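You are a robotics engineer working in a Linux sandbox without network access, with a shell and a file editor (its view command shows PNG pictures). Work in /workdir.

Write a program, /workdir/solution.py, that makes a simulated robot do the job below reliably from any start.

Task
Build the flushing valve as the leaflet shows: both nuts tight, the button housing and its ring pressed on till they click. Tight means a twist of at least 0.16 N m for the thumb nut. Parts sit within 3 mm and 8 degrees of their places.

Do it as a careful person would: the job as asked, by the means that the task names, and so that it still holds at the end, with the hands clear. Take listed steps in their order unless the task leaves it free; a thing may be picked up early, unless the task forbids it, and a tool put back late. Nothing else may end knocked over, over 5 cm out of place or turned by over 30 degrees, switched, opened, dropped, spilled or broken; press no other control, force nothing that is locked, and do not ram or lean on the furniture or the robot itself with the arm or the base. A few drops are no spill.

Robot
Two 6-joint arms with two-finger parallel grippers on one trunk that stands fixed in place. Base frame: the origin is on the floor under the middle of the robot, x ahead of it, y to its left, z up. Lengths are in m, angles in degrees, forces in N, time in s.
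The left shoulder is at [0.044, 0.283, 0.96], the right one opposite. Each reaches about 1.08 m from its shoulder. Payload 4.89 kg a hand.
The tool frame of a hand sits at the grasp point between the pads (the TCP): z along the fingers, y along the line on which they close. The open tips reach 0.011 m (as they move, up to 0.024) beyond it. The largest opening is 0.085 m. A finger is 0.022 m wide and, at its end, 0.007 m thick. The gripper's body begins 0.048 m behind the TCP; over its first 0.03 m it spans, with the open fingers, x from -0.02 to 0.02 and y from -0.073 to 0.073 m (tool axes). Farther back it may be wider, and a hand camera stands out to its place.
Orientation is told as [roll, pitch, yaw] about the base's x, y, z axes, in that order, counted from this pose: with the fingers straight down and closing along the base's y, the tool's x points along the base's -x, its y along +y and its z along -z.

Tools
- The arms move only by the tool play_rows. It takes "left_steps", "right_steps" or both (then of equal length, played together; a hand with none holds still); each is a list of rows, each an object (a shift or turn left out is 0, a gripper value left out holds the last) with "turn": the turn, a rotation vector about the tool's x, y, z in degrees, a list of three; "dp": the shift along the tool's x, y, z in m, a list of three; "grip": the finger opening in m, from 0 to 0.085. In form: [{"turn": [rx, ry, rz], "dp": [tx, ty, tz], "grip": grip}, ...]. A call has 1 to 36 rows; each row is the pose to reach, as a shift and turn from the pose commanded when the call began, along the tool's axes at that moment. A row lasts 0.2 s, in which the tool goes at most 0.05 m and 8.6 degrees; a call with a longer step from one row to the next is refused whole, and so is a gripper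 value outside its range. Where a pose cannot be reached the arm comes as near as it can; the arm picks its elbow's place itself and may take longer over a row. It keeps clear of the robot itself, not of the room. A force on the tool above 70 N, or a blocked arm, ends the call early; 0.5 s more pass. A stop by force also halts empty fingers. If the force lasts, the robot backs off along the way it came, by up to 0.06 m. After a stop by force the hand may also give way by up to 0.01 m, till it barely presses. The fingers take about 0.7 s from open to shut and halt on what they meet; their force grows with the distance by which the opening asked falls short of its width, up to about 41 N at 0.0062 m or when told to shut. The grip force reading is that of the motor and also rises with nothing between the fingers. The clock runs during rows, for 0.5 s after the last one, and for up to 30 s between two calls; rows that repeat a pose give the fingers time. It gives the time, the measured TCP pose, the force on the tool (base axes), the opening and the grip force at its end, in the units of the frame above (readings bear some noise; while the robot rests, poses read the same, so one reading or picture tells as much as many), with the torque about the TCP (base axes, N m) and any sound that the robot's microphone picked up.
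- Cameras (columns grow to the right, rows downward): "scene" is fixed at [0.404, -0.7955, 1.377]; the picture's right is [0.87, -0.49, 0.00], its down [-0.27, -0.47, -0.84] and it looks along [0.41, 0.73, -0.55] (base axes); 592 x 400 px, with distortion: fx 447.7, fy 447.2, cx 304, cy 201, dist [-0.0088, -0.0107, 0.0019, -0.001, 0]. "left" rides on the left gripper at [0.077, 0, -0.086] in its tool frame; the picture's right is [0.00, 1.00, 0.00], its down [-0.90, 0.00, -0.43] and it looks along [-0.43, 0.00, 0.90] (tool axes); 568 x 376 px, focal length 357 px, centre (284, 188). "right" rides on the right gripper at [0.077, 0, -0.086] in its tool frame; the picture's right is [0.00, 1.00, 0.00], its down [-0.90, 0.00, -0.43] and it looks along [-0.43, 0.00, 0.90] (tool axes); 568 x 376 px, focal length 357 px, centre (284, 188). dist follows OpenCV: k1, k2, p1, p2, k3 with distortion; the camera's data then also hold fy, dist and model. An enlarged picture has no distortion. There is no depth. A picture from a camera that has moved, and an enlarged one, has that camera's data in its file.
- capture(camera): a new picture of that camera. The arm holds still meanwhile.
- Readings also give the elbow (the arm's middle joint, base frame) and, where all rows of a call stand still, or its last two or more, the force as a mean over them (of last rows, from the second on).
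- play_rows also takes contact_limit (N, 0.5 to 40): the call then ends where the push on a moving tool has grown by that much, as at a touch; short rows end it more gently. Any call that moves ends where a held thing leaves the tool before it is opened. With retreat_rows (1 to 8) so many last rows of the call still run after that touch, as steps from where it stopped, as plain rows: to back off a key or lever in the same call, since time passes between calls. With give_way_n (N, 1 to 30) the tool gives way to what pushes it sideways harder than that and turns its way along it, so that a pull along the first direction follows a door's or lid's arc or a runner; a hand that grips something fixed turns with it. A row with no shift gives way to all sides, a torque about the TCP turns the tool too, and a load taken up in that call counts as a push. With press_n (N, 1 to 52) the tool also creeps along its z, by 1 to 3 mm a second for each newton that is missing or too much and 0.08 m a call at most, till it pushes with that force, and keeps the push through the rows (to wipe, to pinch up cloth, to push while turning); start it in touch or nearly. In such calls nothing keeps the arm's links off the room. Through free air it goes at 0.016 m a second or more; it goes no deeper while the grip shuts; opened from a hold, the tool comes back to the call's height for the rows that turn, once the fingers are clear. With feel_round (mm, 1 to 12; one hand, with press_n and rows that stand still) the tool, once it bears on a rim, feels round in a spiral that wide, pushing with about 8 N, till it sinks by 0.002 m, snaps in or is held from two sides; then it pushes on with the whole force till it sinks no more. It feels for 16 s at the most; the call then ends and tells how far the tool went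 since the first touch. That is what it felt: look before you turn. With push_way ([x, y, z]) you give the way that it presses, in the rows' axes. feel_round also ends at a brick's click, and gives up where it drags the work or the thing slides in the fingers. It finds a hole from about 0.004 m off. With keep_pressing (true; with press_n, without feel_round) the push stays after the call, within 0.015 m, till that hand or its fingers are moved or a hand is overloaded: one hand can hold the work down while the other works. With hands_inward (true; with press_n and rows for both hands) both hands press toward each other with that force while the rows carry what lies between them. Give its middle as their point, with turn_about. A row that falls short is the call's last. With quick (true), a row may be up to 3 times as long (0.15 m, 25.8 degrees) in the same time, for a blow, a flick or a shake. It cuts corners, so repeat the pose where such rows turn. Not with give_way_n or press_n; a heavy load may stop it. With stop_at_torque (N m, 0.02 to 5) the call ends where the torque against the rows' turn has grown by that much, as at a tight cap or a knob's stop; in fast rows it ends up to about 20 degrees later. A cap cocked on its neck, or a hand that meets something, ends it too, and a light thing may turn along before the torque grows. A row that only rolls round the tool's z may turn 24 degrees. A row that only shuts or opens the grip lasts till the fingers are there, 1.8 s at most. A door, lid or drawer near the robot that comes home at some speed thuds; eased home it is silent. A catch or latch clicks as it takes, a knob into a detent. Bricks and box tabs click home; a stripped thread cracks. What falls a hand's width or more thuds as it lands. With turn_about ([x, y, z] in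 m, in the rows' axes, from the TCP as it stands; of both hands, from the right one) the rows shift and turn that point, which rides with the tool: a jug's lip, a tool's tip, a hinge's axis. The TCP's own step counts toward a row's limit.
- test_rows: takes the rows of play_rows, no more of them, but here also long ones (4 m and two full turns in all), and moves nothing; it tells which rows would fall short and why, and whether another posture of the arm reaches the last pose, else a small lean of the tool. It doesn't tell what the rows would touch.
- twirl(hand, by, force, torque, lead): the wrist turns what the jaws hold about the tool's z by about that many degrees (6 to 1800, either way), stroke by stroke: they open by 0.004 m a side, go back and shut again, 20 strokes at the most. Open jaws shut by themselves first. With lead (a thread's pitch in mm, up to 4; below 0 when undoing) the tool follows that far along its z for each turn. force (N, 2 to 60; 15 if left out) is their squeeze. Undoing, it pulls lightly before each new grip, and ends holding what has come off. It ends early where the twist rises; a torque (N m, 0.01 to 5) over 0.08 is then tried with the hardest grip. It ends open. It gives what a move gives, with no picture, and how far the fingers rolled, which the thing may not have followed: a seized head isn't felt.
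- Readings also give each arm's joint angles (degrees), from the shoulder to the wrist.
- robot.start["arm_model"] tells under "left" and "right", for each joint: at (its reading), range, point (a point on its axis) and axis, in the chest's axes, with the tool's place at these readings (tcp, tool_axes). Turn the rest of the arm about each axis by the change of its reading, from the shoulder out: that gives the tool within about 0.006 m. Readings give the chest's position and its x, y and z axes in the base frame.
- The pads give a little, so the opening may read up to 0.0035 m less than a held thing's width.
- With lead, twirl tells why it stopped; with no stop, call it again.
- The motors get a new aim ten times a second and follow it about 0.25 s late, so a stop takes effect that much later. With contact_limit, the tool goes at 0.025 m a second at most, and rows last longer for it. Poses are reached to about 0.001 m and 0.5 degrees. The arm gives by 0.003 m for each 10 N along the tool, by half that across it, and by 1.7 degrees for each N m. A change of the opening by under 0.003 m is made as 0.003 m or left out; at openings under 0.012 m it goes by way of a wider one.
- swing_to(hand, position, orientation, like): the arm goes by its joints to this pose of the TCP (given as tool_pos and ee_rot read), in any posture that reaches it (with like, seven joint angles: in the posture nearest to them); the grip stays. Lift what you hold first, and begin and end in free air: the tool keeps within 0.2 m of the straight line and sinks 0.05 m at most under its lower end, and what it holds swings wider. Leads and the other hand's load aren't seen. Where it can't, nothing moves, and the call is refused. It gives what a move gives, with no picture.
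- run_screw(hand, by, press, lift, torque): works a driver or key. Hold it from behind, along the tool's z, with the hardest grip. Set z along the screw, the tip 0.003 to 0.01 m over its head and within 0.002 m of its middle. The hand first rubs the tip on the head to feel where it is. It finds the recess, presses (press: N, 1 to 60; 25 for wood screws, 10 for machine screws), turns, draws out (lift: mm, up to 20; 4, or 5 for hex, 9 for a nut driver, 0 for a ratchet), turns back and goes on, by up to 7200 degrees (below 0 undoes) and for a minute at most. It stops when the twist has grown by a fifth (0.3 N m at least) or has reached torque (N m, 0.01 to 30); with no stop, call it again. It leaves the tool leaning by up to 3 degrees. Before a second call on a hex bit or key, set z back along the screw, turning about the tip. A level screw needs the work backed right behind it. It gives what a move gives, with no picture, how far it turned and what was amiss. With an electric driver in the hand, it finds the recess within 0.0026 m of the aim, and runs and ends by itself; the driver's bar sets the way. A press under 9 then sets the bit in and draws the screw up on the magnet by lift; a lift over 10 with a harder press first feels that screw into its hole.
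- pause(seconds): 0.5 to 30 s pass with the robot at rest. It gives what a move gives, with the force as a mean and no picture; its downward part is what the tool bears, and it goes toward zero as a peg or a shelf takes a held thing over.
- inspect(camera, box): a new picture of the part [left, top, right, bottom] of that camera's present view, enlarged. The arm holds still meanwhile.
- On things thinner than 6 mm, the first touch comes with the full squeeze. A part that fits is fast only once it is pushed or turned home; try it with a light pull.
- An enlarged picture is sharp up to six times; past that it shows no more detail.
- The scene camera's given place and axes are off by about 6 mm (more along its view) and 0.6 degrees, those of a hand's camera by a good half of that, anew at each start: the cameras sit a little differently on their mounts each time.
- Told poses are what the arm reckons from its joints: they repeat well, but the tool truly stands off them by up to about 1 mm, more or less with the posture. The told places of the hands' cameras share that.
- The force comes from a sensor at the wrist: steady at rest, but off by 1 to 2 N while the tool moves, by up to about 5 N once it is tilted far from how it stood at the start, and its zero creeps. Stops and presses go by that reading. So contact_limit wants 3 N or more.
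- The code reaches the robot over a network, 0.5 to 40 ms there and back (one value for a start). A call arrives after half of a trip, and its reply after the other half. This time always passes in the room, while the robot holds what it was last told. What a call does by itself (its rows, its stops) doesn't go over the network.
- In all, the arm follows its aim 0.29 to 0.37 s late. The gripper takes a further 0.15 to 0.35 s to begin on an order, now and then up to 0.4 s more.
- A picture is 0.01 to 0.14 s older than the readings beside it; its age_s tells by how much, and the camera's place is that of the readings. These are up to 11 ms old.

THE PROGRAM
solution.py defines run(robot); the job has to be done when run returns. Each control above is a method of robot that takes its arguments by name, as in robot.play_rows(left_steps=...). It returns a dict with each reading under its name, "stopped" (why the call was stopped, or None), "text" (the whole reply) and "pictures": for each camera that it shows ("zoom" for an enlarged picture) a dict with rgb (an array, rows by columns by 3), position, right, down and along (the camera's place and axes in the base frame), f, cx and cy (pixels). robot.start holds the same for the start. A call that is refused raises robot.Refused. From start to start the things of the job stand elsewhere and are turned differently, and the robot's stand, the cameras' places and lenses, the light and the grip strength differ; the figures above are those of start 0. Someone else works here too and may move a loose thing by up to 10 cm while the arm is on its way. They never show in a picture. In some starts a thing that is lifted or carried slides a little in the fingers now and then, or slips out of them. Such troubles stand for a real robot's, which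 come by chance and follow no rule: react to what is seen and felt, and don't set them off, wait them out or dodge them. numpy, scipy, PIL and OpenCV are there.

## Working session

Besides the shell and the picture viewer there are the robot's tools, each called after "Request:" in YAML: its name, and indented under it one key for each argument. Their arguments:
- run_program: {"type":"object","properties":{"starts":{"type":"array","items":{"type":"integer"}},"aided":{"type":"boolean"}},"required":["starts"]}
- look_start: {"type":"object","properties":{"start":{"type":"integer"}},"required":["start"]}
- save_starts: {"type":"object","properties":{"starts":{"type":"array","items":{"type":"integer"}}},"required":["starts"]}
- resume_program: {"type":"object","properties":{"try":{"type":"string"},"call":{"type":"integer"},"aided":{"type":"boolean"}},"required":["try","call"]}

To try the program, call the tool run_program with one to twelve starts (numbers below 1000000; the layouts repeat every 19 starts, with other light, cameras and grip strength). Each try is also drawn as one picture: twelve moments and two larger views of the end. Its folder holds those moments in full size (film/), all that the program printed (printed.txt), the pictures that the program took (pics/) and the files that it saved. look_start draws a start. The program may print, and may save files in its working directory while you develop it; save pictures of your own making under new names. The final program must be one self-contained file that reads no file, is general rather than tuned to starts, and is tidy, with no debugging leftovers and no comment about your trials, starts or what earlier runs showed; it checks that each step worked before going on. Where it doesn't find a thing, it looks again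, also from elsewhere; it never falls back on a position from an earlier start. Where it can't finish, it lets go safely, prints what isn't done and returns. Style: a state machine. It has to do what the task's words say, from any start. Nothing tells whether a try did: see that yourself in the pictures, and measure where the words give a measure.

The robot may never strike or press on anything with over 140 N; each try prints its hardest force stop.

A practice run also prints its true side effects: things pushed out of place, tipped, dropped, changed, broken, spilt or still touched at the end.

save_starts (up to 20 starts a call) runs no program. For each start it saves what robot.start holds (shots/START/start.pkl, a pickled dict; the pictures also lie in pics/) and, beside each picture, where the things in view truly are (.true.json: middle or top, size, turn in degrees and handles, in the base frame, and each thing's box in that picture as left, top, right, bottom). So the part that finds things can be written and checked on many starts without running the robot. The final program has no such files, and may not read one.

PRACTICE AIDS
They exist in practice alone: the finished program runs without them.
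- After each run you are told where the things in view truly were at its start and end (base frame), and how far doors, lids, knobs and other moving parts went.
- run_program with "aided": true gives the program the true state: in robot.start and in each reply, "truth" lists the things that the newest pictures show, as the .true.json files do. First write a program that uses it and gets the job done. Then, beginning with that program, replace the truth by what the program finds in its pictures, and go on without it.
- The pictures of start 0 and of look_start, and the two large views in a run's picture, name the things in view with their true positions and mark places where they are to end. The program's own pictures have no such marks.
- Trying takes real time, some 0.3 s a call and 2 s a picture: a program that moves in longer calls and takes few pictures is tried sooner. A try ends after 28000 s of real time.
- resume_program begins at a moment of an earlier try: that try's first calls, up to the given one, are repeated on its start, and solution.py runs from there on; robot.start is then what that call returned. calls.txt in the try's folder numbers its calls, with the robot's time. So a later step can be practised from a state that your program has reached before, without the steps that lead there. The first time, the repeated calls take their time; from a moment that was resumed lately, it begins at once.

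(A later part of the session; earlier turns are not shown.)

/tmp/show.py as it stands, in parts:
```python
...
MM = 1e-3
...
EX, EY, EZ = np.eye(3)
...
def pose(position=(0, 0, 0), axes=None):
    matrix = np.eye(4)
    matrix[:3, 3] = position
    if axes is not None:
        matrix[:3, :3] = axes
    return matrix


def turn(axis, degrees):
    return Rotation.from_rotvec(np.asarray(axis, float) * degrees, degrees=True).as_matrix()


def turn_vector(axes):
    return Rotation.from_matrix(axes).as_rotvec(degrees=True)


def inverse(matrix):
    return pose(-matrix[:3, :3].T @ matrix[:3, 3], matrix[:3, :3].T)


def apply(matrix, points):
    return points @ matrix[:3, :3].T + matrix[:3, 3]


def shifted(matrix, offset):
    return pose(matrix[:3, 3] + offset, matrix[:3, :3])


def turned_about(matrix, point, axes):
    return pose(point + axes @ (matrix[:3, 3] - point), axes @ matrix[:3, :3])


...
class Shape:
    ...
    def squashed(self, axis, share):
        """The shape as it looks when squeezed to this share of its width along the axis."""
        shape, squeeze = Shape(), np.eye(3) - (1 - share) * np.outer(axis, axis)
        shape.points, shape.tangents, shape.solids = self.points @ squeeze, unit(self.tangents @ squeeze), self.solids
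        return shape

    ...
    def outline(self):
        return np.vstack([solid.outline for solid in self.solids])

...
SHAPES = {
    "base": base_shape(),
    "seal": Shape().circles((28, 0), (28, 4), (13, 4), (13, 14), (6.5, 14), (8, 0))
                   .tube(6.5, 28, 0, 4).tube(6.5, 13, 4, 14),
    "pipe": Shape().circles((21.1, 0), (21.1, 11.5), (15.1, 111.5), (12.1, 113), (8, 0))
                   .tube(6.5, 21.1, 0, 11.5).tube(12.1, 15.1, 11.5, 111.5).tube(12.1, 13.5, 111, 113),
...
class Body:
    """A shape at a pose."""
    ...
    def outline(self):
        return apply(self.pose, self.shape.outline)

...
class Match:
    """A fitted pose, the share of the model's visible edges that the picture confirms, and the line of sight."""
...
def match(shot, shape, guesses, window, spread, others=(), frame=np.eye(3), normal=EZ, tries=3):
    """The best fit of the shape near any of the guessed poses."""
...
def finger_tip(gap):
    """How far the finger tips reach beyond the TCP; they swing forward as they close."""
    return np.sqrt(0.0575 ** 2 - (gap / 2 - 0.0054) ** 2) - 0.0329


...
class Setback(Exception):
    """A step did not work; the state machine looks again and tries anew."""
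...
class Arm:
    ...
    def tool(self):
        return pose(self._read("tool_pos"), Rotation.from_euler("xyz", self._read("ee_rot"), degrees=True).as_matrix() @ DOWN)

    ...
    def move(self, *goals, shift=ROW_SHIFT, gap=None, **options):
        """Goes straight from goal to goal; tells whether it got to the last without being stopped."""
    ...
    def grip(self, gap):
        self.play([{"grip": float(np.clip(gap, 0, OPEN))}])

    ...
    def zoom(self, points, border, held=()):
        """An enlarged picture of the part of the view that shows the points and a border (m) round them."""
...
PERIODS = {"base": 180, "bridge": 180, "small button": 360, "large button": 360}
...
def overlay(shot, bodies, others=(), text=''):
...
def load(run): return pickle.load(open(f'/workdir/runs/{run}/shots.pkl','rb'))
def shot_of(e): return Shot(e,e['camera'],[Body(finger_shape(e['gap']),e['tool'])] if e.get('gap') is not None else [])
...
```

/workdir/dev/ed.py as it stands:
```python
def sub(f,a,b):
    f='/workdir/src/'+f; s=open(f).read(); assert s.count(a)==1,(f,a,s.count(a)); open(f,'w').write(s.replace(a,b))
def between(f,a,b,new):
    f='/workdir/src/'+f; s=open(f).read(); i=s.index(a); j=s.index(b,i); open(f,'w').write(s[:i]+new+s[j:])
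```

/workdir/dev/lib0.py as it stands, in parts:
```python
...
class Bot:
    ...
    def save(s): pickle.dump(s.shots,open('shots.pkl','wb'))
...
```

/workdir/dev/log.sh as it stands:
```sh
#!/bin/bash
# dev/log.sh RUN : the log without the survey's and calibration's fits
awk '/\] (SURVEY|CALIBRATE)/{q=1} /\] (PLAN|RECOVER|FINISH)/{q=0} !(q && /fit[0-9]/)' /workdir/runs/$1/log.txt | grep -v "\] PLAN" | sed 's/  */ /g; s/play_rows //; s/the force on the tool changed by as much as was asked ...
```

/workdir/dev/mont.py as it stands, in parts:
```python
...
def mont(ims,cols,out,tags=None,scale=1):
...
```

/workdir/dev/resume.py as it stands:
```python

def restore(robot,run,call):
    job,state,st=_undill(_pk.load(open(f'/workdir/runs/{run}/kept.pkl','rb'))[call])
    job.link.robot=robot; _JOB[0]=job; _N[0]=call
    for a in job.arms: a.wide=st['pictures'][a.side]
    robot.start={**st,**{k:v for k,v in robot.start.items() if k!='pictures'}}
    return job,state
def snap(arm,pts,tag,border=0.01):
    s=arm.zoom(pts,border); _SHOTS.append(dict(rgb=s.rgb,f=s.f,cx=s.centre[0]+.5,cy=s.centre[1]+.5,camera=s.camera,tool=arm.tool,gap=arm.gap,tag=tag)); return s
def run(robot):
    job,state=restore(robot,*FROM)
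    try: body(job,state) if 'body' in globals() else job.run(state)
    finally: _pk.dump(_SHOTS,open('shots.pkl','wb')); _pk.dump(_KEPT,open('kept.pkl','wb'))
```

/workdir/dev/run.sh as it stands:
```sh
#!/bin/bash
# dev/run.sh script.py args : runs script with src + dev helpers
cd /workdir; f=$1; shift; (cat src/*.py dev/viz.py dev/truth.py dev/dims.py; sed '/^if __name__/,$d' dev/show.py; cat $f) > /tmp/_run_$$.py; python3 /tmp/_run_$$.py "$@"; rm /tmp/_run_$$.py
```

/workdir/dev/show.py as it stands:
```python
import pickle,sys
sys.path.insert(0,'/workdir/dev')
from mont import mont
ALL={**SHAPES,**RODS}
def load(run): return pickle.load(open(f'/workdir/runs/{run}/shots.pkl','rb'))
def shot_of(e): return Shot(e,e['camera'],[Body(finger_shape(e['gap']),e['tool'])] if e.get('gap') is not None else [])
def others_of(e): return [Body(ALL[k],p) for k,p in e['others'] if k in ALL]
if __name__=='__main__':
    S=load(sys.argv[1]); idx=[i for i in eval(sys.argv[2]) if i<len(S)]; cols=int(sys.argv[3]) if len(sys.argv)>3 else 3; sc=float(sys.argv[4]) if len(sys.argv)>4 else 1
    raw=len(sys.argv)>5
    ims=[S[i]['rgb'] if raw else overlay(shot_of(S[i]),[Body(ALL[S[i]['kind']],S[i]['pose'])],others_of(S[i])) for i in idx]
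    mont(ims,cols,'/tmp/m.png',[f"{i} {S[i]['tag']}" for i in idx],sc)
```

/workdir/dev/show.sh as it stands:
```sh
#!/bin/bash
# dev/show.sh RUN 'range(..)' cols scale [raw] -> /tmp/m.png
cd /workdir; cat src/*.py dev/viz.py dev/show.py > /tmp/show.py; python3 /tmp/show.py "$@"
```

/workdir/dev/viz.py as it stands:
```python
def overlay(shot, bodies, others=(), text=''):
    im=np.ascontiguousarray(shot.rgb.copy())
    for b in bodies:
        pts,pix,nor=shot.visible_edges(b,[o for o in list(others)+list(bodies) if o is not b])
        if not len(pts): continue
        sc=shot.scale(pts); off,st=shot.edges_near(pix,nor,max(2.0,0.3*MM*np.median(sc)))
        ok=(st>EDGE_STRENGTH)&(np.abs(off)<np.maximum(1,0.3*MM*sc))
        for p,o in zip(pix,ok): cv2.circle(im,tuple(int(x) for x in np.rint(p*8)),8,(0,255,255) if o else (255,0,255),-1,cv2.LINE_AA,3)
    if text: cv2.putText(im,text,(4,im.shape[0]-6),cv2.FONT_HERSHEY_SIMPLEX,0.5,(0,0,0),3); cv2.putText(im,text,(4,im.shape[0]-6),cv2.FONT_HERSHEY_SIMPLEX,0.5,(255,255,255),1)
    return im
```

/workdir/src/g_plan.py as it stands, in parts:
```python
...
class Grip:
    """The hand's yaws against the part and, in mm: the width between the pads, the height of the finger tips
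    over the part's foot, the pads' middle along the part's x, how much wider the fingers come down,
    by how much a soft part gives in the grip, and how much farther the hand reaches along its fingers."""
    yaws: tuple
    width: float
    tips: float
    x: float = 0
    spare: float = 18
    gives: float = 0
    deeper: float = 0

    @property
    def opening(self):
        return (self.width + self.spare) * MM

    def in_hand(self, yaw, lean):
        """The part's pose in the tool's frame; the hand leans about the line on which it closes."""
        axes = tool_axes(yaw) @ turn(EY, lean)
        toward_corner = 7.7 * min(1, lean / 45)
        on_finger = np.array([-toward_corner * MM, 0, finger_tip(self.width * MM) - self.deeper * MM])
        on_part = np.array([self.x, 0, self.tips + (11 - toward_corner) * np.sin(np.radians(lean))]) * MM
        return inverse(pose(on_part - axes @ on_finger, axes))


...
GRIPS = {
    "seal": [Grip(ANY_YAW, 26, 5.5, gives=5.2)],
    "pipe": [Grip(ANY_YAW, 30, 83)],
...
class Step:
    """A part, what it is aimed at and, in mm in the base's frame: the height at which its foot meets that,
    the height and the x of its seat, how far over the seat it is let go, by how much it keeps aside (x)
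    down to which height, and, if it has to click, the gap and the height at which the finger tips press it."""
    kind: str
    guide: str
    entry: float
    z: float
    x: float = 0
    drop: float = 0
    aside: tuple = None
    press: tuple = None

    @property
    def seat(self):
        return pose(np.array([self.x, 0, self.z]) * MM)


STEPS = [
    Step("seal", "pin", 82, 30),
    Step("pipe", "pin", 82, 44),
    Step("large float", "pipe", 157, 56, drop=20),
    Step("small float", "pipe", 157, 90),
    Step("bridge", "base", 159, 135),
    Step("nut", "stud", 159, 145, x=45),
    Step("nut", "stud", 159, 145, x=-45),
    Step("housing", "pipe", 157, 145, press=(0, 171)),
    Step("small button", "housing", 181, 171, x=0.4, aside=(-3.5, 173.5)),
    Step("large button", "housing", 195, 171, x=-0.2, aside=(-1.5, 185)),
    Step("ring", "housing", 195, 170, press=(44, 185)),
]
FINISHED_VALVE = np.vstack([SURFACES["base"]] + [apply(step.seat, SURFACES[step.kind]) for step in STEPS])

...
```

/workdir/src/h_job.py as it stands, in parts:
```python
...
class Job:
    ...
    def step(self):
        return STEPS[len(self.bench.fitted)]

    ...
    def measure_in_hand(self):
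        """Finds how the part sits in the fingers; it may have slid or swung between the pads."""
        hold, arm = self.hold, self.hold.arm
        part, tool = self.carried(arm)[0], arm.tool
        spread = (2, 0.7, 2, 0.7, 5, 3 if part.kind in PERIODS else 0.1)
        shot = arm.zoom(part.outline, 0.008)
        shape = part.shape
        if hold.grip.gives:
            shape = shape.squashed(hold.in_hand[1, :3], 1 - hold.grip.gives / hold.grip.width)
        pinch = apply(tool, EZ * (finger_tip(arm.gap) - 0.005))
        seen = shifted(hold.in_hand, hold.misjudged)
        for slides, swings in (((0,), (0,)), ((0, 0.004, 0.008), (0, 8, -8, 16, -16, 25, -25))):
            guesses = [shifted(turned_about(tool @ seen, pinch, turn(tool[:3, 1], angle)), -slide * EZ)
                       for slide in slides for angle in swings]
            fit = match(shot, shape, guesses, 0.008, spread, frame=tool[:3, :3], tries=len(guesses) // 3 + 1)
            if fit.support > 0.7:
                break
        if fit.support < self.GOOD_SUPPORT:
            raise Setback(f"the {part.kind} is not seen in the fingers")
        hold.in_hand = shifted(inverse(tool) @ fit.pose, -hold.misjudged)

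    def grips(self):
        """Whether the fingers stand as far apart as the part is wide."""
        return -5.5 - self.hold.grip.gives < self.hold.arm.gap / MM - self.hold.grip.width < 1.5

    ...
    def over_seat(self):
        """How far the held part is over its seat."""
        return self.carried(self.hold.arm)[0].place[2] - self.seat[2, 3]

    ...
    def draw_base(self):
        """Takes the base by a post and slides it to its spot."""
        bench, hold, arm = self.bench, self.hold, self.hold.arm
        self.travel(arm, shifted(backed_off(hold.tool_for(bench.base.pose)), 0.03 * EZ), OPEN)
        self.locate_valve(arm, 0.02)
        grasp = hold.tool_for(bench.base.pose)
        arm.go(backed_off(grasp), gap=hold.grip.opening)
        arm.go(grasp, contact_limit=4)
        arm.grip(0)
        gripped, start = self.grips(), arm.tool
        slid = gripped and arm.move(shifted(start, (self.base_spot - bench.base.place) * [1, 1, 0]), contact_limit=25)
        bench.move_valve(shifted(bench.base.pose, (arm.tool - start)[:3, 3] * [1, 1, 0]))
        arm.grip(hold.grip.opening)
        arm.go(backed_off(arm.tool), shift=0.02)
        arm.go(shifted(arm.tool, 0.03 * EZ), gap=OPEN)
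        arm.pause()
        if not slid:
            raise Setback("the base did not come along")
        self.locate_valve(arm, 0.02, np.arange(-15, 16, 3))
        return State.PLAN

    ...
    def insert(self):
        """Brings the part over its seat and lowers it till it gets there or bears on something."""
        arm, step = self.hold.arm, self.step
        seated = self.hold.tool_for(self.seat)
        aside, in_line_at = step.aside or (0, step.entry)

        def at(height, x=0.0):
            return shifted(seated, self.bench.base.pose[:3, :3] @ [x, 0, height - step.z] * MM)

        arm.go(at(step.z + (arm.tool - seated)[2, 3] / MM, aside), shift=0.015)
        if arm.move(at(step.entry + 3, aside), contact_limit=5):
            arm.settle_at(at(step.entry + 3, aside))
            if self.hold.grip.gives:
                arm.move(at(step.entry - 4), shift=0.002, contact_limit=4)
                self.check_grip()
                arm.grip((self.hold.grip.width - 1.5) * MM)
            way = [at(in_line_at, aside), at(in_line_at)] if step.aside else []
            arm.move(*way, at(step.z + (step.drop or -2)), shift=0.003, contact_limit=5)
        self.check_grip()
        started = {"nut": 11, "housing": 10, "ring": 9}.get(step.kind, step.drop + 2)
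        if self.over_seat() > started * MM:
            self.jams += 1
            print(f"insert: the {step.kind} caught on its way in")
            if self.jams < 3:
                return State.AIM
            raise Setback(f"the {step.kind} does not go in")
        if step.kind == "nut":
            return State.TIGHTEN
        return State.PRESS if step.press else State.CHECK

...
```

```bash
cd /workdir && ls runs; dev/log.sh 017_start9 220 | tail -60; for r in runs/017*; do echo $r; done
```

```text
002_start0
003_start0
004_start6
005_start6
006_start6
007_start6
008_start13
008_start15
009_start4
010_start4
011_start4
012_start12
013_start0
013_start12
013_start17
013_start3
013_start4
013_start9
014_start12
014_start4
015_start12
016_start12
017_start1
017_start4
017_start5
017_start9
[ 0.0 #0] SURVEY 
[ 47.6 #41] -> CALIBRATE ('pipe', 'left', 45) [ 0.78 -0.04] 0.3s
[ 47.6 #41] CALIBRATE pipe left
[ 100.5 #72] mount 9 [0.86 0.33 6.28] [-0.18 0.09 -0.3 ] base [ 861.5 -181.9 740.4] [-0.0023 0.0022 1. ] miss 0.22
[ 100.5 #72] -> PICK ('pipe', 'left', 45) [ 0.78 -0.04] 0.2s
[ 100.5 #72] PICK pipe left
[ 107.6 #76] fit27 pipe sup 0.95 d [ 0.5 2.7 -0. ] r [-0.1 0.1 0. ] at [1014.3 43.5 740. ]
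[ 110.8 #79] fit28 pipe sup 0.99 d [ 0.3 0.1 -0. ] r [-0.2 0.1 -0. ] at [1014.5 43.6 740.4]
[ 115.6 #83] grip 28.9 of 30 force 31.1
[ 117.0 #84] grip 28.9 of 30 force 31.0
[ 117.0 #84] SET_DOWN pipe left
[ 124.4 #87] grip 28.9 of 30 force 31.1
[ 124.4 #88] fit29 pipe sup 0.46 d [-1. 0.6 -0. ] r [0.3 0. 0.2] at [779.2 -39.5 780.8]
[ 124.4 #88] fit30 pipe sup 0.59 d [ 6.4 -7.1 1.1] r [-5.9 -5.8 0. ] at [786.6 -47.2 781.9]
[ 124.4 #88] in hand change [7.49 0.48 6. ] [-0.1 8.3 -0. ] bias [-0. -0. 0.]
[ 126.9 #89] {'contact_limit': 4} stopped= TOUCH [] F [0.5, 1.0, 2.0] T [-0.13, 0.09, -0.1] z [0.7759, -0.036, 0.873] gap 0.0289
[ 126.9 #89] SETBACK the pipe met something over the table
[ 126.9 #89] RECOVER pipe left
[ 129.7 #90] SURVEY 
[ 134.4 #91] {} stopped= the held thing left the tool; the commanded pose is now the measured o ['heard=thud'] F [-0.6, 0.3, -0.2] T [-0.05, -0.09, 0.0] z [0.6513, 0.3484, 1.089] gap 0.0
[ 134.4 #91] SETBACK the left arm was stopped: stopped in row 20 (left hand): the held thing left the tool; the commanded pose is now the measured one
[ 134.4 #91] RECOVER pipe left
[ 135.3 #92] {} stopped= None ['heard=thud'] F [0.0, -0.3, -0.4] T [0.05, 0.0, 0.01] z [0.6513, 0.3484, 1.0891] gap 0.0
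[ 136.2 #93] SURVEY 
[ 225.5 #166] SETBACK not found on the table: pipe
[ 225.5 #166] RECOVER pipe left
[ 227.4 #168] SURVEY 
[ 319.5 #242] SETBACK not found on the table: pipe
[ 319.5 #242] RECOVER pipe left
[ 321.5 #244] SURVEY 
[ 417.3 #319] SETBACK not found on the table: pipe
[ 417.3 #319] RECOVER pipe left
[ 419.2 #321] SURVEY 
[ 513.9 #396] SETBACK not found on the table: pipe
[ 513.9 #396] RECOVER pipe left
[ 515.8 #398] SURVEY 
[ 610.6 #472] SETBACK not found on the table: pipe
[ 610.6 #472] FINISH pipe left
runs/017_start1
runs/017_start4
runs/017_start5
runs/017_start9
```

```bash
cd /workdir && for r in 018_start1 019_start5 016_start4 017_start1 017_start4 017_start5; do [ -d runs/$r ] && echo "== $r" && dev/log.sh $r 220 | head -70; done
```

```text
== 017_start1
[ 0.0 #0] SURVEY 
[ 47.3 #41] -> CALIBRATE ('seal', 'left', 0) [0.72 0.155] 0.3s
[ 47.3 #41] CALIBRATE seal left
[ 97.4 #70] mount 9 [ 0.01 -2.88 -0.13] [ 0.07 -0.01 -0.34] base [ 811.6 -157.9 740.6] [-2.1e-03 8.0e-04 1.0e+00] miss 0.22
[ 97.4 #70] -> PICK ('seal', 'left', 0) [0.72 0.155] 0.1s
[ 97.4 #70] PICK seal left
[ 103.1 #73] fit28 seal sup 0.99 d [-0.8 0.5 0.5] r [ 0. 0.1 -0. ] at [913. 127.8 740.5]
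[ 105.5 #76] fit29 seal sup 1.00 d [-0.1 0.1 0. ] r [0.1 0.2 0. ] at [913. 127.9 740.6]
[ 110.2 #80] grip 23.2 of 26 force 58.4
[ 111.4 #81] grip 23.5 of 26 force 58.9
[ 111.4 #81] SET_DOWN seal left
[ 116.5 #83] grip 23.2 of 26 force 58.4
[ 116.5 #84] fit30 seal sup 0.76 d [-0.3 -0.2 0. ] r [ 0.1 0.2 -0. ] at [719.3 154. 780.7]
[ 116.5 #84] in hand change [ 0.28 -0.27 -0.05] [-0. 0.3 0. ] bias [ 0. -0. -0.]
[ 120.4 #85] {'contact_limit': 4} stopped= TOUCH [] F [0.3, 0.0, 0.3] T [-0.02, 0.03, 0.0] z [0.7204, 0.1556, 0.7696] gap 0.0241
[ 123.7 #89] fit31 seal sup 0.98 d [ 0.1 0.4 -0.6] r [ 0. 0.2 -0. ] at [720.3 155.5 740.4]
[ 123.7 #89] -> CALIBRATE ('small float', 'right', 15) [0.825 0.005] 0.4s
[ 123.7 #89] CALIBRATE small float right
[ 174.4 #118] mount 9 [-3.11 1.61 -3.45] [ 0.27 0.25 -0.17] base [ 811.5 -157.3 741.8] [-0.0014 -0.0011 1. ] miss 0.32
[ 174.4 #118] -> PICK ('small float', 'right', 15) [0.825 0.005] 0.4s
[ 174.4 #118] PICK small float right
[ 184.1 #122] fit41 small float sup 0.96 d [-2.1 0.1 1.6] r [ 0. 0. -0.] at [897.9 -24.1 741.6]
[ 186.7 #125] fit42 small float sup 0.97 d [-0.3 -0.2 -0. ] r [ 0.1 -0. -0. ] at [897.6 -24.3 741.8]
[ 191.6 #129] grip 45.1 of 46 force 58.2
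[ 192.8 #130] grip 45.1 of 46 force 57.6
[ 192.8 #130] SET_DOWN small float right
[ 198.3 #132] grip 45.1 of 46 force 58.1
[ 198.3 #133] fit43 small float sup 0.92 d [-0.2 0.2 -0.2] r [ 0.1 -0. -0. ] at [825.3 4.4 781.5]
[ 198.3 #133] in hand change [ 0.1 -0.22 0.27] [-0. 0.1 -0. ] bias [-0. 0. 0.]
[ 202.4 #134] {'contact_limit': 4} stopped= TOUCH [] F [0.1, -0.5, 1.1] T [0.04, 0.02, 0.01] z [0.8249, 0.0025, 0.77] gap 0.0451
[ 206.3 #138] fit44 small float sup 0.97 d [-0.1 0.4 -0.2] r [ 0. -0. -0.] at [824.7 5.9 741.5]
[ 206.3 #138] -> PICK ('large button', 'right', 15) [ 0.69 -0.04] 0.4s
[ 206.3 #138] PICK large button right
[ 212.4 #142] fit45 large button sup 0.99 d [-1.6 0.7 1.3] r [-0. -0. 0.2] at [ 935.5 -119.3 741.3]
[ 214.7 #145] fit46 large button sup 1.00 d [-0.3 -0.6 -0.8] r [-0. -0. -0.1] at [ 935.2 -119.8 741. ]
[ 218.6 #148] grip 40.0 of 39.8 force 57.1
[ 219.8 #149] grip 40.0 of 39.8 force 57.8
[ 219.8 #149] SET_DOWN large button right
[ 227.1 #152] grip 40.0 of 39.8 force 57.5
[ 227.1 #153] fit47 large button sup 0.99 d [ 0.1 0.1 -0.5] r [ 0.3 -0.1 0.1] at [690.3 -40.5 780.4]
[ 227.1 #153] in hand change [0.03 0.06 0.54] [ 0. 0.4 -0.1] bias [-0.5 0. 0.7]
[ 231.3 #154] {'contact_limit': 4} stopped= TOUCH [] F [0.2, -0.1, 1.2] T [-0.01, 0.01, 0.02] z [0.6873, -0.05, 0.7788] gap 0.04
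[ 234.6 #158] fit48 large button sup 1.00 d [ 0.1 0. -0.6] r [ 0.1 -0. -0.2] at [690.8 -39.9 740.7]
[ 234.6 #158] -> PICK ('seal', 'right', 0) None 0.6s
[ 234.6 #158] PICK seal right
[ 243.4 #163] fit49 seal sup 0.98 d [-0.2 0.4 0.9] r [ 0. 0.1 -0. ] at [720.1 155.9 741.5]
[ 245.6 #166] fit50 seal sup 0.98 d [ 0.5 -0.1 0.1] r [0. 0.1 0. ] at [720.4 155.8 741.9]
[ 250.3 #170] grip 24.4 of 26 force 58.6
[ 251.5 #171] grip 24.1 of 26 force 58.6
[ 251.5 #171] AIM seal right
[ 258.1 #174] grip 24.4 of 26 force 58.8
[ 258.1 #175] fit51 seal sup 0.55 d [-0.6 0.1 0.1] r [0.2 0.4 0. ] at [ 845.1 -178.8 918.9]
[ 258.1 #175] fit52 seal sup 0.55 d [-0.6 0.1 0.1] r [0.2 0.4 0. ] at [ 845.1 -178.8 918.9]
[ 258.1 #175] in hand change [ 0.59 -0.21 -0.1 ] [0. 0.4 0. ] bias [ 0. -0. -0.1]
[ 258.1 #176] fit53 base sup 0.94 d [ 0.1 -0.2 0.5] r [ 0.1 -0.2 -0.1] at [ 811.6 -157.5 742.3]
[ 258.1 #177] fit54 pin sup 0.88 d [-0.4 -0.1 0. ] r [-0. 0. -0.] at [ 811.3 -157.7 741.8]
[ 258.1 #177] INSERT seal right
[ 268.5 #183] {'contact_limit': 4} stopped= TOUCH [] F [-0.1, 0.0, 0.2] T [0.01, -0.01, 0.0] z [0.8115, -0.1565, 0.8502] gap 0.0241
[ 268.5 #183] grip 24.1 of 26 force 58.7
[ 274.2 #185] {'contact_limit': 5} stopped= TOUCH [] F [-0.7, 0.1, 1.3] T [-0.02, -0.08, 0.01] z [0.8117, -0.1572, 0.8083] gap 0.0241
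[ 274.2 #185] grip 24.1 of 26 force 0.4
[ 274.2 #185] over seat 7.60 F [-0.7 0.1 1.3]
[ 274.2 #185] AIM seal right
[ 278.1 #187] grip 24.1 of 26 force 0.1
[ 278.1 #188] fit55 seal sup 0.23 d [9.2 3.5 0.2] r [0.2 0.4 0. ] at [ 854.5 -175.2 919.2]
[ 278.1 #188] fit56 seal sup 0.34 d [ 6.7 -2.2 0.6] r [ 7.9 12.8 0.1] at [ 852.1 -180.9 919.7]
[ 278.1 #188] SETBACK the seal is not seen in the fingers
[ 278.1 #188] RECOVER seal right
[ 280.1 #189] SURVEY 
[ 332.9 #231] -> AIM ('seal', 'right', 1) None 0.3s
== 017_start4
[ 0.0 #0] SURVEY 
[ 48.5 #41] -> CALIBRATE ('small float', 'left', 0) [0.795 0.11 ] 0.2s
[ 48.5 #41] CALIBRATE small float left
[ 104.8 #74] mount 9 [-0.16 -2.83 -0.81] [ 0.43 -0.17 0.13] base [ 944.9 -123.6 741.4] [-4.5e-03 8.0e-04 1.0e+00] miss 0.28
[ 104.8 #74] -> PICK ('small float', 'left', 0) [0.795 0.11 ] 0.1s
[ 104.8 #74] PICK small float left
[ 111.2 #78] fit31 small float sup 0.88 d [-5.9 0.2 0.7] r [ 0. -0. 0.] at [767.5 49.6 740.7]
[ 113.8 #81] fit32 small float sup 0.95 d [ 0.4 -0.1 -0.2] r [0. 0.1 0. ] at [767.6 49.6 741.3]
[ 118.8 #85] grip 46.0 of 46 force 35.8
[ 120.1 #86] grip 46.0 of 46 force 35.7
[ 120.1 #86] SET_DOWN small float left
[ 125.6 #88] grip 46.0 of 46 force 36.1
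[ 125.6 #89] fit33 small float sup 0.96 d [ 0.3 0.8 -0.4] r [ 0. -0. -0.] at [796.1 110.6 781. ]
[ 125.6 #89] in hand change [-0.13 0.84 0.45] [-0. -0. -0.] bias [-0.2 -0. 0.2]
[ 129.8 #90] {'contact_limit': 4} stopped= TOUCH [] F [0.7, 0.0, 0.1] T [-0.02, 0.09, 0.01] z [0.7943, 0.1098, 0.7677] gap 0.046
[ 133.6 #94] fit34 small float sup 0.88 d [ 0.2 -0.4 -0.3] r [-0. 0. -0.] at [795.4 109.7 740.9]
[ 133.6 #94] -> DRAW_BASE ('base', 'left', 60) None 1.4s
[ 133.6 #94] DRAW_BASE base left
[ 145.5 #99] fit35 base sup 0.84 d [-0.2 0.2 0.5] r [-0.2 -0.6 0. ] at [ 944.7 -123.3 741.9]
[ 169.7 #108] fit36 base sup 0.86 d [ 6.4 -3.8 0.3] r [-0.4 -0.6 18.3] at [772.6 -27.9 741.7]
[ 169.7 #108] -> CALIBRATE ('seal', 'left', 0) None 2.1s
[ 169.7 #108] CALIBRATE seal left
[ 222.8 #137] mount 9 [-0.87 -2.89 -0.66] [ 0.4 -0.04 -0.02] base [772.4 -27.8 741.5] [-0.0015 0.0012 1. ] miss 0.46
[ 222.8 #137] -> PICK ('seal', 'left', 0) None 2.0s
[ 222.8 #137] PICK seal left
[ 230.4 #140] fit46 seal sup 0.97 d [-8.2 2.1 0.5] r [ 0. 0.1 -0. ] at [884.9 117.1 740.5]
[ 232.7 #143] fit47 seal sup 0.99 d [ 0.4 -0.2 -0.4] r [ 0. 0.1 -0. ] at [884.9 117. 741. ]
[ 237.0 #147] grip 20.7 of 26 force 36.1
[ 238.3 #148] grip 20.7 of 26 force 35.7
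[ 238.3 #148] AIM seal left
[ 243.1 #150] grip 20.7 of 26 force 36.0
[ 243.1 #151] fit48 seal sup 0.92 d [-1. 0.8 0.1] r [-0.3 0.5 -0. ] at [810. -12.8 918.1]
[ 243.1 #151] in hand change [ 0.64 1.11 -0.08] [0.1 0.5 0. ] bias [-0.3 0. 0.4]
[ 243.1 #152] fit49 base sup 0.89 d [-0.1 -0.1 0.1] r [-0. -0.1 0. ] at [772.3 -28. 741.5]
[ 243.1 #153] fit50 pin sup 0.90 d [-0.3 0.1 -0.1] r [-0. -0. 0.] at [772.1 -27.9 741.4]
[ 243.1 #153] INSERT seal left
[ 253.5 #159] grip 20.5 of 26 force 35.8
[ 259.3 #161] {'contact_limit': 5} stopped= TOUCH [] F [0.3, -0.1, 0.7] T [-0.01, 0.06, -0.01] z [0.773, -0.0275, 0.806] gap 0.0253
[ 259.3 #161] grip 25.3 of 26 force 1.7
[ 259.3 #161] over seat 4.97 F [ 0.3 -0.1 0.7]
[ 259.3 #161] AIM seal left
[ 263.3 #163] grip 24.8 of 26 force 0.1
[ 263.3 #164] fit51 seal sup 0.34 d [4.3 9.5 0.3] r [ 0.3 -1. -0. ] at [813.9 -4.7 918.6]
[ 263.3 #164] fit52 seal sup 0.48 d [ 7.2 -2.7 1.6] r [-8.7 23.4 0.2] at [816.8 -16.9 919.9]
[ 263.3 #164] SETBACK the seal is not seen in the fingers
[ 263.3 #164] RECOVER seal left
[ 265.4 #165] SURVEY 
[ 313.2 #203] -> AIM ('seal', 'left', 1) None 0.3s
[ 313.2 #203] AIM seal left
[ 325.9 #208] grip 24.8 of 26 force 0.1
[ 325.9 #209] fit70 seal sup 0.34 d [0.5 7.6 0.1] r [ 0.2 -0.6 -0. ] at [810.2 -6. 917.4]
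[ 325.9 #209] fit71 seal sup 0.49 d [ 6.8 -5.3 1.6] r [-8.4 23. 0.3] at [816.5 -19. 918.9]
[ 325.9 #209] SETBACK the seal is not seen in the fingers
[ 325.9 #209] RECOVER seal left
[ 327.9 #210] SURVEY 
[ 376.2 #248] -> AIM ('seal', 'left', 1) None 0.3s
[ 376.2 #248] AIM seal left
[ 388.8 #253] grip 24.8 of 26 force 0.1
[ 388.8 #254] fit89 seal sup 0.32 d [5.3 8. 0.3] r [-0.1 0.4 0. ] at [815.1 -6.9 919.3]
[ 388.8 #254] fit90 seal sup 0.40 d [1.2 7.3 0.3] r [-2.7 7.3 0. ] at [811.1 -7.5 919.3]
[ 388.8 #254] SETBACK the seal is not seen in the fingers
[ 388.8 #254] RECOVER seal left
[ 390.9 #255] SURVEY 
[ 438.8 #293] -> AIM ('seal', 'left', 1) None 0.3s
[ 438.8 #293] AIM seal left
[ 451.4 #298] grip 24.8 of 26 force 0.0
[ 451.4 #299] fit108 seal sup 0.34 d [5.1 8. 0.2] r [-0. 0.2 0. ] at [815.5 -5.7 918.8]
[ 451.4 #299] fit109 seal sup 0.40 d [-1.4 6.7 -3.6] r [-5.1 14.1 0. ] at [809. -7. 915.1]
[ 451.4 #299] SETBACK the seal is not seen in the fingers
[ 451.4 #299] RECOVER seal left
== 017_start5
[ 0.0 #0] SURVEY 
[ 47.5 #42] -> CALIBRATE ('base', 'right', 60) None 1.7s
[ 47.5 #42] CALIBRATE base right
[ 92.0 #69] mount 9 [ 1.67 3.16 -3.99] [0.25 0.38 0.02] base [ 905.2 -266.5 741.4] [-1.6e-03 -6.0e-04 1.0e+00] miss 0.21
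[ 92.0 #69] -> DRAW_BASE ('base', 'right', 60) None 1.5s
[ 92.0 #69] DRAW_BASE base right
[ 105.2 #74] fit34 base sup 0.79 d [ 0.1 0.3 -0.2] r [ 0.3 -0.6 -0.1] at [ 905.2 -266.3 741.2]
[ 120.1 #83] fit35 base sup 0.83 d [ 5.5 -0.5 -0. ] r [ 0.2 -0.7 9. ] at [ 891.6 -278.8 741.4]
[ 120.1 #83] -> CALIBRATE ('large float', 'right', 15) [ 0.87 -0.085] 0.2s
[ 120.1 #83] CALIBRATE large float right
[ 169.2 #112] mount 9 [ 1.55 3.12 -4. ] [ 0.28 0.41 -0.02] base [ 891.4 -278.8 741.3] [-1.6e-03 2.0e-04 1.0e+00] miss 0.36
[ 169.2 #112] -> PICK ('large float', 'right', 15) [ 0.87 -0.085] 0.2s
[ 169.2 #112] PICK large float right
[ 179.2 #116] fit45 large float sup 0.90 d [ 0.1 -5. 1.1] r [ 0.1 -0.1 0. ] at [921.7 -53.3 741.1]
[ 181.6 #119] fit46 large float sup 0.91 d [-0.2 -0.2 -0.1] r [ 0.1 -0. -0. ] at [921.4 -53.4 741.2]
[ 186.1 #123] grip 52.1 of 54 force 50.0
[ 187.3 #124] grip 52.1 of 54 force 50.0
[ 187.3 #124] SET_DOWN large float right
[ 192.6 #126] grip 52.1 of 54 force 50.5
[ 192.6 #127] fit47 large float sup 0.91 d [ 0.5 0. -0.3] r [ 0.2 -0.2 -0. ] at [870.8 -85.5 781.4]
[ 192.6 #127] in hand change [0.06 0.44 0.3 ] [-0.1 0.2 -0. ] bias [-0.1 -0. 0.1]
[ 196.6 #128] {'contact_limit': 4} stopped= TOUCH [] F [0.7, -0.3, 1.6] T [0.02, 0.1, 0.02] z [0.8693, -0.0867, 0.7821] gap 0.0521
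[ 200.5 #132] fit48 large float sup 0.91 d [ 0.3 -0.2 -0.2] r [ 0. -0.1 -0. ] at [870.1 -85.1 741. ]
[ 200.5 #132] -> PICK ('seal', 'right', 0) None 0.4s
[ 200.5 #132] PICK seal right
[ 209.5 #137] fit49 seal sup 0.96 d [-1.1 -4.4 0.7] r [-0.1 0. -0. ] at [637.4 -33.9 740.7]
[ 211.6 #140] fit50 seal sup 0.96 d [ 0.2 0.3 -0.2] r [-0.1 0.1 0. ] at [637.3 -33.7 741.1]
[ 216.6 #144] grip 18.2 of 26 force 51.1
[ 217.8 #145] grip 17.2 of 26 force 50.6
[ 217.8 #145] AIM seal right
[ 225.1 #148] grip 18.2 of 26 force 51.0
[ 225.1 #149] fit51 seal sup 0.74 d [ 0.5 -1.1 -1.3] r [-0.2 0.5 0. ] at [ 921. -260.7 917. ]
[ 225.1 #149] in hand change [ 0.15 -1.22 1.31] [-0. 0.5 -0. ] bias [-0.1 -0. 0.2]
[ 225.1 #150] fit52 base sup 0.89 d [-0.3 -0.7 1. ] r [-0.1 -0.1 -0. ] at [ 891.1 -279.5 742.3]
[ 225.1 #151] fit53 pin sup 0.95 d [-0.2 0.1 -0. ] r [-0. -0. -0.] at [ 891. -279.3 741.3]
[ 225.1 #151] INSERT seal right
[ 234.9 #157] {'contact_limit': 4} stopped= TOUCH [] F [0.2, -1.1, -0.5] T [0.16, 0.02, -0.01] z [0.8899, -0.2793, 0.8526] gap 0.0182
[ 234.9 #157] grip 18.2 of 26 force 51.0
[ 240.2 #159] {'contact_limit': 5} stopped= TOUCH [] F [0.2, -0.4, 1.4] T [0.04, 0.08, 0.0] z [0.8904, -0.279, 0.8078] gap 0.0244
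[ 240.2 #159] grip 24.4 of 26 force 0.1
[ 240.2 #159] over seat 5.59 F [ 0.2 -0.4 1.4]
[ 240.2 #159] AIM seal right
[ 244.1 #161] grip 24.4 of 26 force 0.1
[ 244.1 #162] fit54 seal sup 0.37 d [ 5.2 -4.5 0.4] r [ 0.1 -0.1 0. ] at [ 931.6 -263.4 918.3]
[ 244.1 #162] fit55 seal sup 0.42 d [15.1 1.3 -7.6] r [ 8.1 -14. 0. ] at [ 941.6 -257.6 910.4]
[ 244.1 #162] SETBACK the seal is not seen in the fingers
[ 244.1 #162] RECOVER seal right
[ 246.1 #163] SURVEY 
[ 295.5 #204] -> AIM ('seal', 'right', 0) None 0.3s
[ 295.5 #204] AIM seal right
[ 300.4 #206] grip 24.4 of 26 force 0.1
[ 300.4 #207] fit78 seal sup 0.30 d [10.3 -0.5 -0.1] r [-0.2 0.4 0. ] at [ 935.6 -256.8 918. ]
[ 300.4 #207] fit79 seal sup 0.45 d [-2.3 -3.1 0.9] r [-13.1 22.6 0.1] at [ 923. -259.4 919. ]
[ 300.4 #207] SETBACK the seal is not seen in the fingers
[ 300.4 #207] RECOVER seal right
[ 302.4 #208] SURVEY 
[ 352.8 #249] -> AIM ('seal', 'right', 0) None 0.3s
[ 352.8 #249] AIM seal right
[ 357.6 #251] grip 24.4 of 26 force 0.0
[ 357.6 #252] fit101 seal sup 0.32 d [10.8 0. -0. ] r [-0.2 0.3 0. ] at [ 935.4 -258.1 917.6]
[ 357.6 #252] fit102 seal sup 0.43 d [ 6.4 -2.4 1.2] r [-12.6 21.5 0.1] at [ 930.9 -260.5 918.7]
[ 357.6 #252] SETBACK the seal is not seen in the fingers
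[ 357.6 #252] RECOVER seal right
[ 359.6 #253] SURVEY 
[ 409.4 #294] -> AIM ('seal', 'right', 0) None 0.3s
[ 409.4 #294] AIM seal right
[ 414.3 #296] grip 24.4 of 26 force 0.1
[ 414.3 #297] fit123 seal sup 0.30 d [10. -0.1 0.1] r [-0.2 0.2 0. ] at [ 935.1 -257.7 918.6]
[ 414.3 #297] fit124 seal sup 0.42 d [15.4 0.6 -7.9] r [ 8.1 -13.9 -0. ] at [ 940.5 -257. 910.7]
[ 414.3 #297] SETBACK the seal is not seen in the fingers
```

```bash
cd /workdir && for r in 014_start4 014_start12 015_start12 016_start12; do echo "== $r"; dev/log.sh $r 200 | grep -n -A14 "INSERT seal" | head -34; done; grep -B3 -A12 "INSERT seal" runs/011_start4/log.txt | cut -c1-200 | head -40
```

```text
== 014_start4
== 014_start12
== 015_start12
== 016_start12
[ 135.5 #75]     fit17 seal sup 0.94 n 172 d [-0.6  0.7  1.5] r [-0.1 -0.  -0. ] at [817.8 -16.9 920. ]
[ 135.5 #76]     fit18 base sup 0.89 n 897 d [-0.2 -0.1  0.8] r [-0.1 -0.1  0. ] at [780.1 -31.3 740. ]
[ 135.5 #77]     fit19 pin sup 0.90 n 41 d [-0.2  0.1 -0.1] r [-0.  0.  0.] at [779.9 -31.1 739.9]
[ 135.5 #77] INSERT seal left
[ 149.3 #83]     play_rows {'contact_limit': 5} stopped= stopped in row 20 (left hand): the force on the tool changed by as much as was asked; the comma [] F [0.6, -0.5, 1.6] T [0.05, 0.04, -0.02] z [
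[ 149.3 #83]     grip 25.3 of 26 force 7.6
[ 149.3 #83]     over seat 0.26  F [ 0.6 -0.5  1.6]
[ 149.3 #83] LET_GO seal left
[ 152.8 #85] CHECK seal left
[ 155.4 #88]     fit20 seal sup 0.99 n 274 d [ 0.  -0.7  0.4] r [-0.  0.  0.] at [779.9 -31.8 770.4]
[ 155.4 #88] PLAN 
[ 155.4 #88] CALIBRATE pipe right
[ 165.6 #92]     fit21 base sup 0.88 n 1466 d [ 0.4 -2.5 -1.4] r [ 0.1 -0.4 -0.4] at [780.6 -33.8 738.5]
[ 168.7 #95]     fit22 base sup 0.80 n 1513 d [ 1.1  0.3 -0.2] r [ 0.3 -0.8  0.1] at [781.7 -33.5 738.4]
[ 173.6 #98]     fit23 base sup 0.88 n 1416 d [-4.6 -0.5  0.5] r [-0.4 -0.3  0. ] at [777.1 -34.  738.9]
[ 178.6 #101]     fit24 base sup 0.86 n 1364 d [-1.2  3.6  0.2] r [-0.5  0.4  0.2] at [775.9 -30.4 739.1]
```

```bash
cd /workdir && cat > /tmp/sq.py <<'E'
for run,idx in (('017_start1',(30,51)),('017_start4',(48,)),('017_start5',(51,))):
    S=load(run)
    for i in idx:
        e=S[i]; sh=shot_of(e); inh=inverse(e['tool'])@e['guess']
        out=[]
        for share in (1,.95,.9,.85,.8,.75,.7,.65):
            shape=SHAPES['seal'].squashed(inh[1,:3],share)
            f=match(sh,shape,[e['guess']],0.008,e['spread'],**e['kw'])
            out.append(f'{share}:{f.support:.2f} {np.round((inverse(e["tool"])@f.pose-inh)[:3,3]/MM,1)}')
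        print(run,i,round(e['gap']/MM,1)); print('  '+'\n  '.join(out))
E
dev/run.sh /tmp/sq.py; dev/show.sh 017_start1 '[30,51]' 2 1 raw; cp /tmp/m.png /tmp/m1.png; dev/show.sh 017_start5 '[50,51]' 2 1 raw; python3 -c "
from PIL import Image
a=Image.open('/tmp/m1.png');b=Image.open('/tmp/m.png');c=Image.new('RGB',(a.width,a.height+b.height));c.paste(a,(0,0));c.paste(b,(0,a.height));c.save('/tmp/m.png')"
```

```text
017_start1 30 23.2
  1:0.65 [-0.4  0.5  0.9]
  0.95:0.88 [-0.3  0.2  0.8]
  0.9:0.94 [0.2 0.3 0.1]
  0.85:0.80 [ 0.3  0.5 -0. ]
  0.8:0.76 [ 0.3 -0.3 -0. ]
  0.75:0.74 [ 0.1 -0.8  0.1]
  0.7:0.71 [0.  1.5 0.3]
  0.65:0.66 [0.2 1.5 0.1]
017_start1 51 24.4
  1:0.70 [-0.2  0.5  1. ]
  0.95:0.95 [0.2 0.7 0.5]
  0.9:0.80 [ 0.7  0.8 -0.2]
  0.85:0.61 [ 0.5  0.2 -0.1]
  0.8:0.55 [ 0.6 -0.2 -0.1]
  0.75:0.50 [ 0.4 -0.5  0.1]
  0.7:0.45 [ 0.4 -0.6  0.1]
  0.65:0.37 [ 0.1 -1.4  0.6]
017_start4 48 20.7
  1:0.51 [0.9 6.1 0. ]
  0.95:0.60 [0.2 0.1 0.5]
  0.9:0.70 [0.1 0.6 0.7]
  0.85:0.81 [-0.2  1.   1. ]
  0.8:0.92 [ 0.6  1.1 -0.1]
  0.75:0.64 [ 1.1  1.3 -0.6]
  0.7:0.64 [0.5 1.9 0. ]
  0.65:0.60 [0.4 2.2 0.2]
017_start5 51 18.2
  1:0.55 [ 0.6 -2.4  0.7]
  0.95:0.52 [ 1.  -2.   0.3]
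  0.9:0.64 [0.3 0.2 1.2]
  0.85:0.57 [ 1.5  0.3 -0.4]
  0.8:0.74 [ 0.2 -1.2  1.3]
  0.75:0.82 [ 0.  -0.6  1.4]
  0.7:0.97 [ 0.2 -0.8  1.2]
  0.65:0.84 [ 3.6 -0.7 -3.1]
```

View /tmp/m.png

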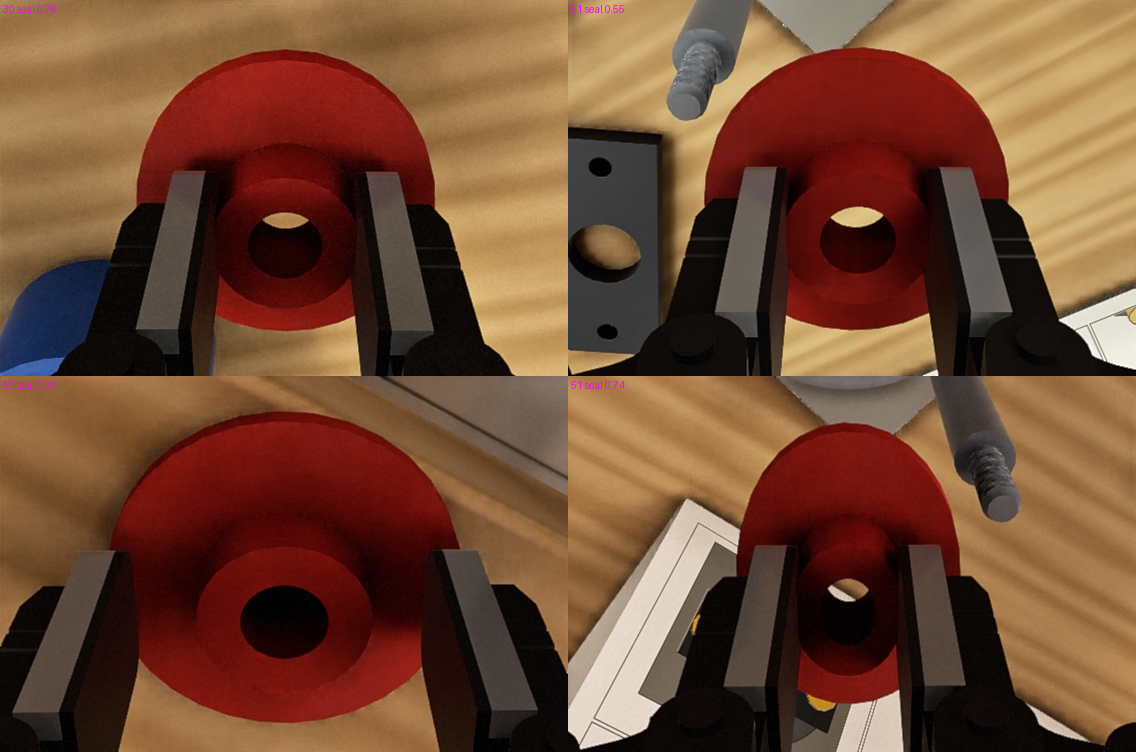

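```bash
cd /workdir && cat > /tmp/sl.py <<'E'
import time
S=load('017_start9'); e=S[29]; sh=shot_of(e); tool=e['tool']; g=e['guess']
best=None
for slide in range(0,32,3):
    t=time.time()
    f=match(sh,SHAPES['pipe'],[shifted(g,-slide*MM*EZ)],0.008,(2,0.7,3,0.7,5,0.1),frame=tool[:3,:3],tries=2)
    print(slide,round(f.support,2),np.round((f.pose-g)[:3,3]/MM,1),np.round(turn_vector(f.pose[:3,:3]@g[:3,:3].T),1),round(time.time()-t,2))
    if best is None or f.support>best.support: best=f
mont([overlay(sh,[Body(SHAPES['pipe'],g)]),overlay(sh,[Body(SHAPES['pipe'],best.pose)])],2,'/tmp/m.png',['guess','best'],1)
E
dev/run.sh /tmp/sl.py
```

```text
0 0.45 [-1.   0.6 -0. ] [0.3 0.  0.2] 0.03
3 0.57 [-0.9  0.8 -3.2] [0.3 0.  0.2] 0.02
6 0.53 [-2.4  2.4 -7.1] [-0.7 -0.6 -0.1] 0.02
9 0.6 [-3.   1.5 -9.8] [-0.5 -0.5 -0. ] 0.02
12 0.59 [ -4.5   5.1 -10.9] [-0.  -0.1  0. ] 0.02
15 0.67 [ -3.3   1.9 -15.6] [ 0.1  0.3 -0.1] 0.02
18 0.68 [ -3.3   2.  -17. ] [ 0.2  0.3 -0.1] 0.02
21 0.99 [ -3.5   2.1 -22.7] [-0.5  0.1 -0.4] 0.02
24 0.98 [ -3.6   2.  -23.2] [-0.5  0.1 -0.4] 0.02
27 0.98 [ -3.6   2.1 -23.5] [-0.5  0.1 -0.4] 0.05
30 0.79 [ -3.7   2.4 -28.5] [ 0.2  0.5 -0.3] 0.02
```

View /tmp/m.png

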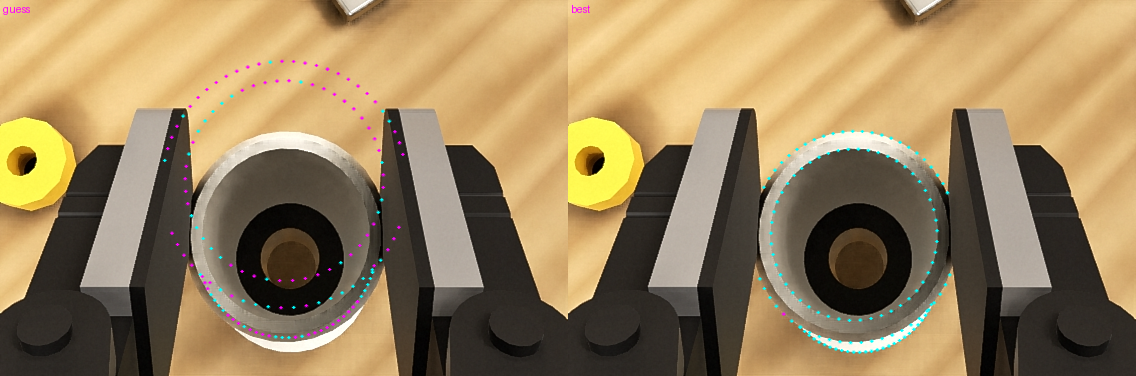

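```bash
cd /workdir
cat > /tmp/e.py <<'E'
from ed import *
between('g_plan.py','''    """A part, what it is aimed at and, in mm''','''    kind: str''','''    """A part, what it is aimed at and, in mm in the base's frame: the height at which its foot meets that,
    the height and the x of its seat, how near to the seat it has to get in the fingers, how far over the seat
    it is let go, by how much it keeps aside (x) down to which height, and, if it has to click,
    the gap and the height at which the finger tips press it."""
''')
sub('g_plan.py','''    x: float = 0
    drop: float = 0
''','''    x: float = 0
    near: float = 4
    drop: float = 0
''')
between('g_plan.py','STEPS = [','FINISHED_VALVE','''STEPS = [
    Step("seal", "pin", 82, 30, near=50),
    Step("pipe", "pin", 82, 44, near=12),
    Step("large float", "pipe", 157, 56, near=60, drop=20),
    Step("small float", "pipe", 157, 90, near=45),
    Step("bridge", "base", 159, 135),
    Step("nut", "stud", 159, 145, x=45, near=11),
    Step("nut", "stud", 159, 145, x=-45, near=11),
    Step("housing", "pipe", 157, 145, near=10, press=(0, 171)),
    Step("small button", "housing", 181, 171, x=0.4, aside=(-3.5, 173.5)),
    Step("large button", "housing", 195, 171, x=-0.2, aside=(-1.5, 185)),
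    Step("ring", "housing", 195, 170, near=9, press=(44, 185)),
]
''')
sub('g_plan.py','gives=5.2','gives=8')
between('h_job.py','''        spread = (2, 0.7, 2''','''    def grips''','''        spread = (2, 0.7, 3, 0.7, 5, 3 if part.kind in PERIODS else 0.1)
        shot = arm.zoom(np.vstack([part.outline, part.outline - 0.015 * EZ]), 0.006)
        shape = part.shape
        if hold.grip.gives:
            shape = shape.squashed(hold.in_hand[1, :3], min(1, arm.gap / MM / hold.grip.width))
        pinch = apply(tool, EZ * (finger_tip(arm.gap) - 0.005))
        seen, fit = tool @ shifted(hold.in_hand, hold.misjudged), Match(tool)
        slides = np.arange(0, part.shape.outline[:, 2].max() - hold.grip.tips * MM, 0.004)
        for angle, slide in product((0, 8, -8, 16, -16, 25, -25), slides):
            guess = shifted(turned_about(seen, pinch, turn(tool[:3, 1], angle)), -slide * EZ)
            fit = max(fit, match(shot, shape, [guess], 0.008, spread, frame=tool[:3, :3], tries=1), key=lambda fit: fit.support)
            if fit.support > 0.85:
                break
        if fit.support < self.GOOD_SUPPORT + 0.15:
            raise Setback(f"the {part.kind} is not seen in the fingers")
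        hold.in_hand = shifted(inverse(tool) @ fit.pose, -hold.misjudged)

''')
between('h_job.py','''            if self.hold.grip.gives:
                arm.move(at(step.entry - 4)''','''            way = [at(in_line_at''','')
sub('h_job.py','''        started = {"nut": 11, "housing": 10, "ring": 9}.get(step.kind, step.drop + 2)
        if self.over_seat() > started * MM:''','''        if self.over_seat() > step.near * MM:''')
sub('h_job.py','np.arange(-15, 16, 3)','np.arange(-45, 46, 3)')
E
PYTHONPATH=dev python3 /tmp/e.py && cat > /tmp/x.py <<'E'
FROM=('017_start4',137)
E
dev/build.sh dev/truth.py dev/hooks.py dev/resume.py /tmp/x.py
```

```text
(no output)
```

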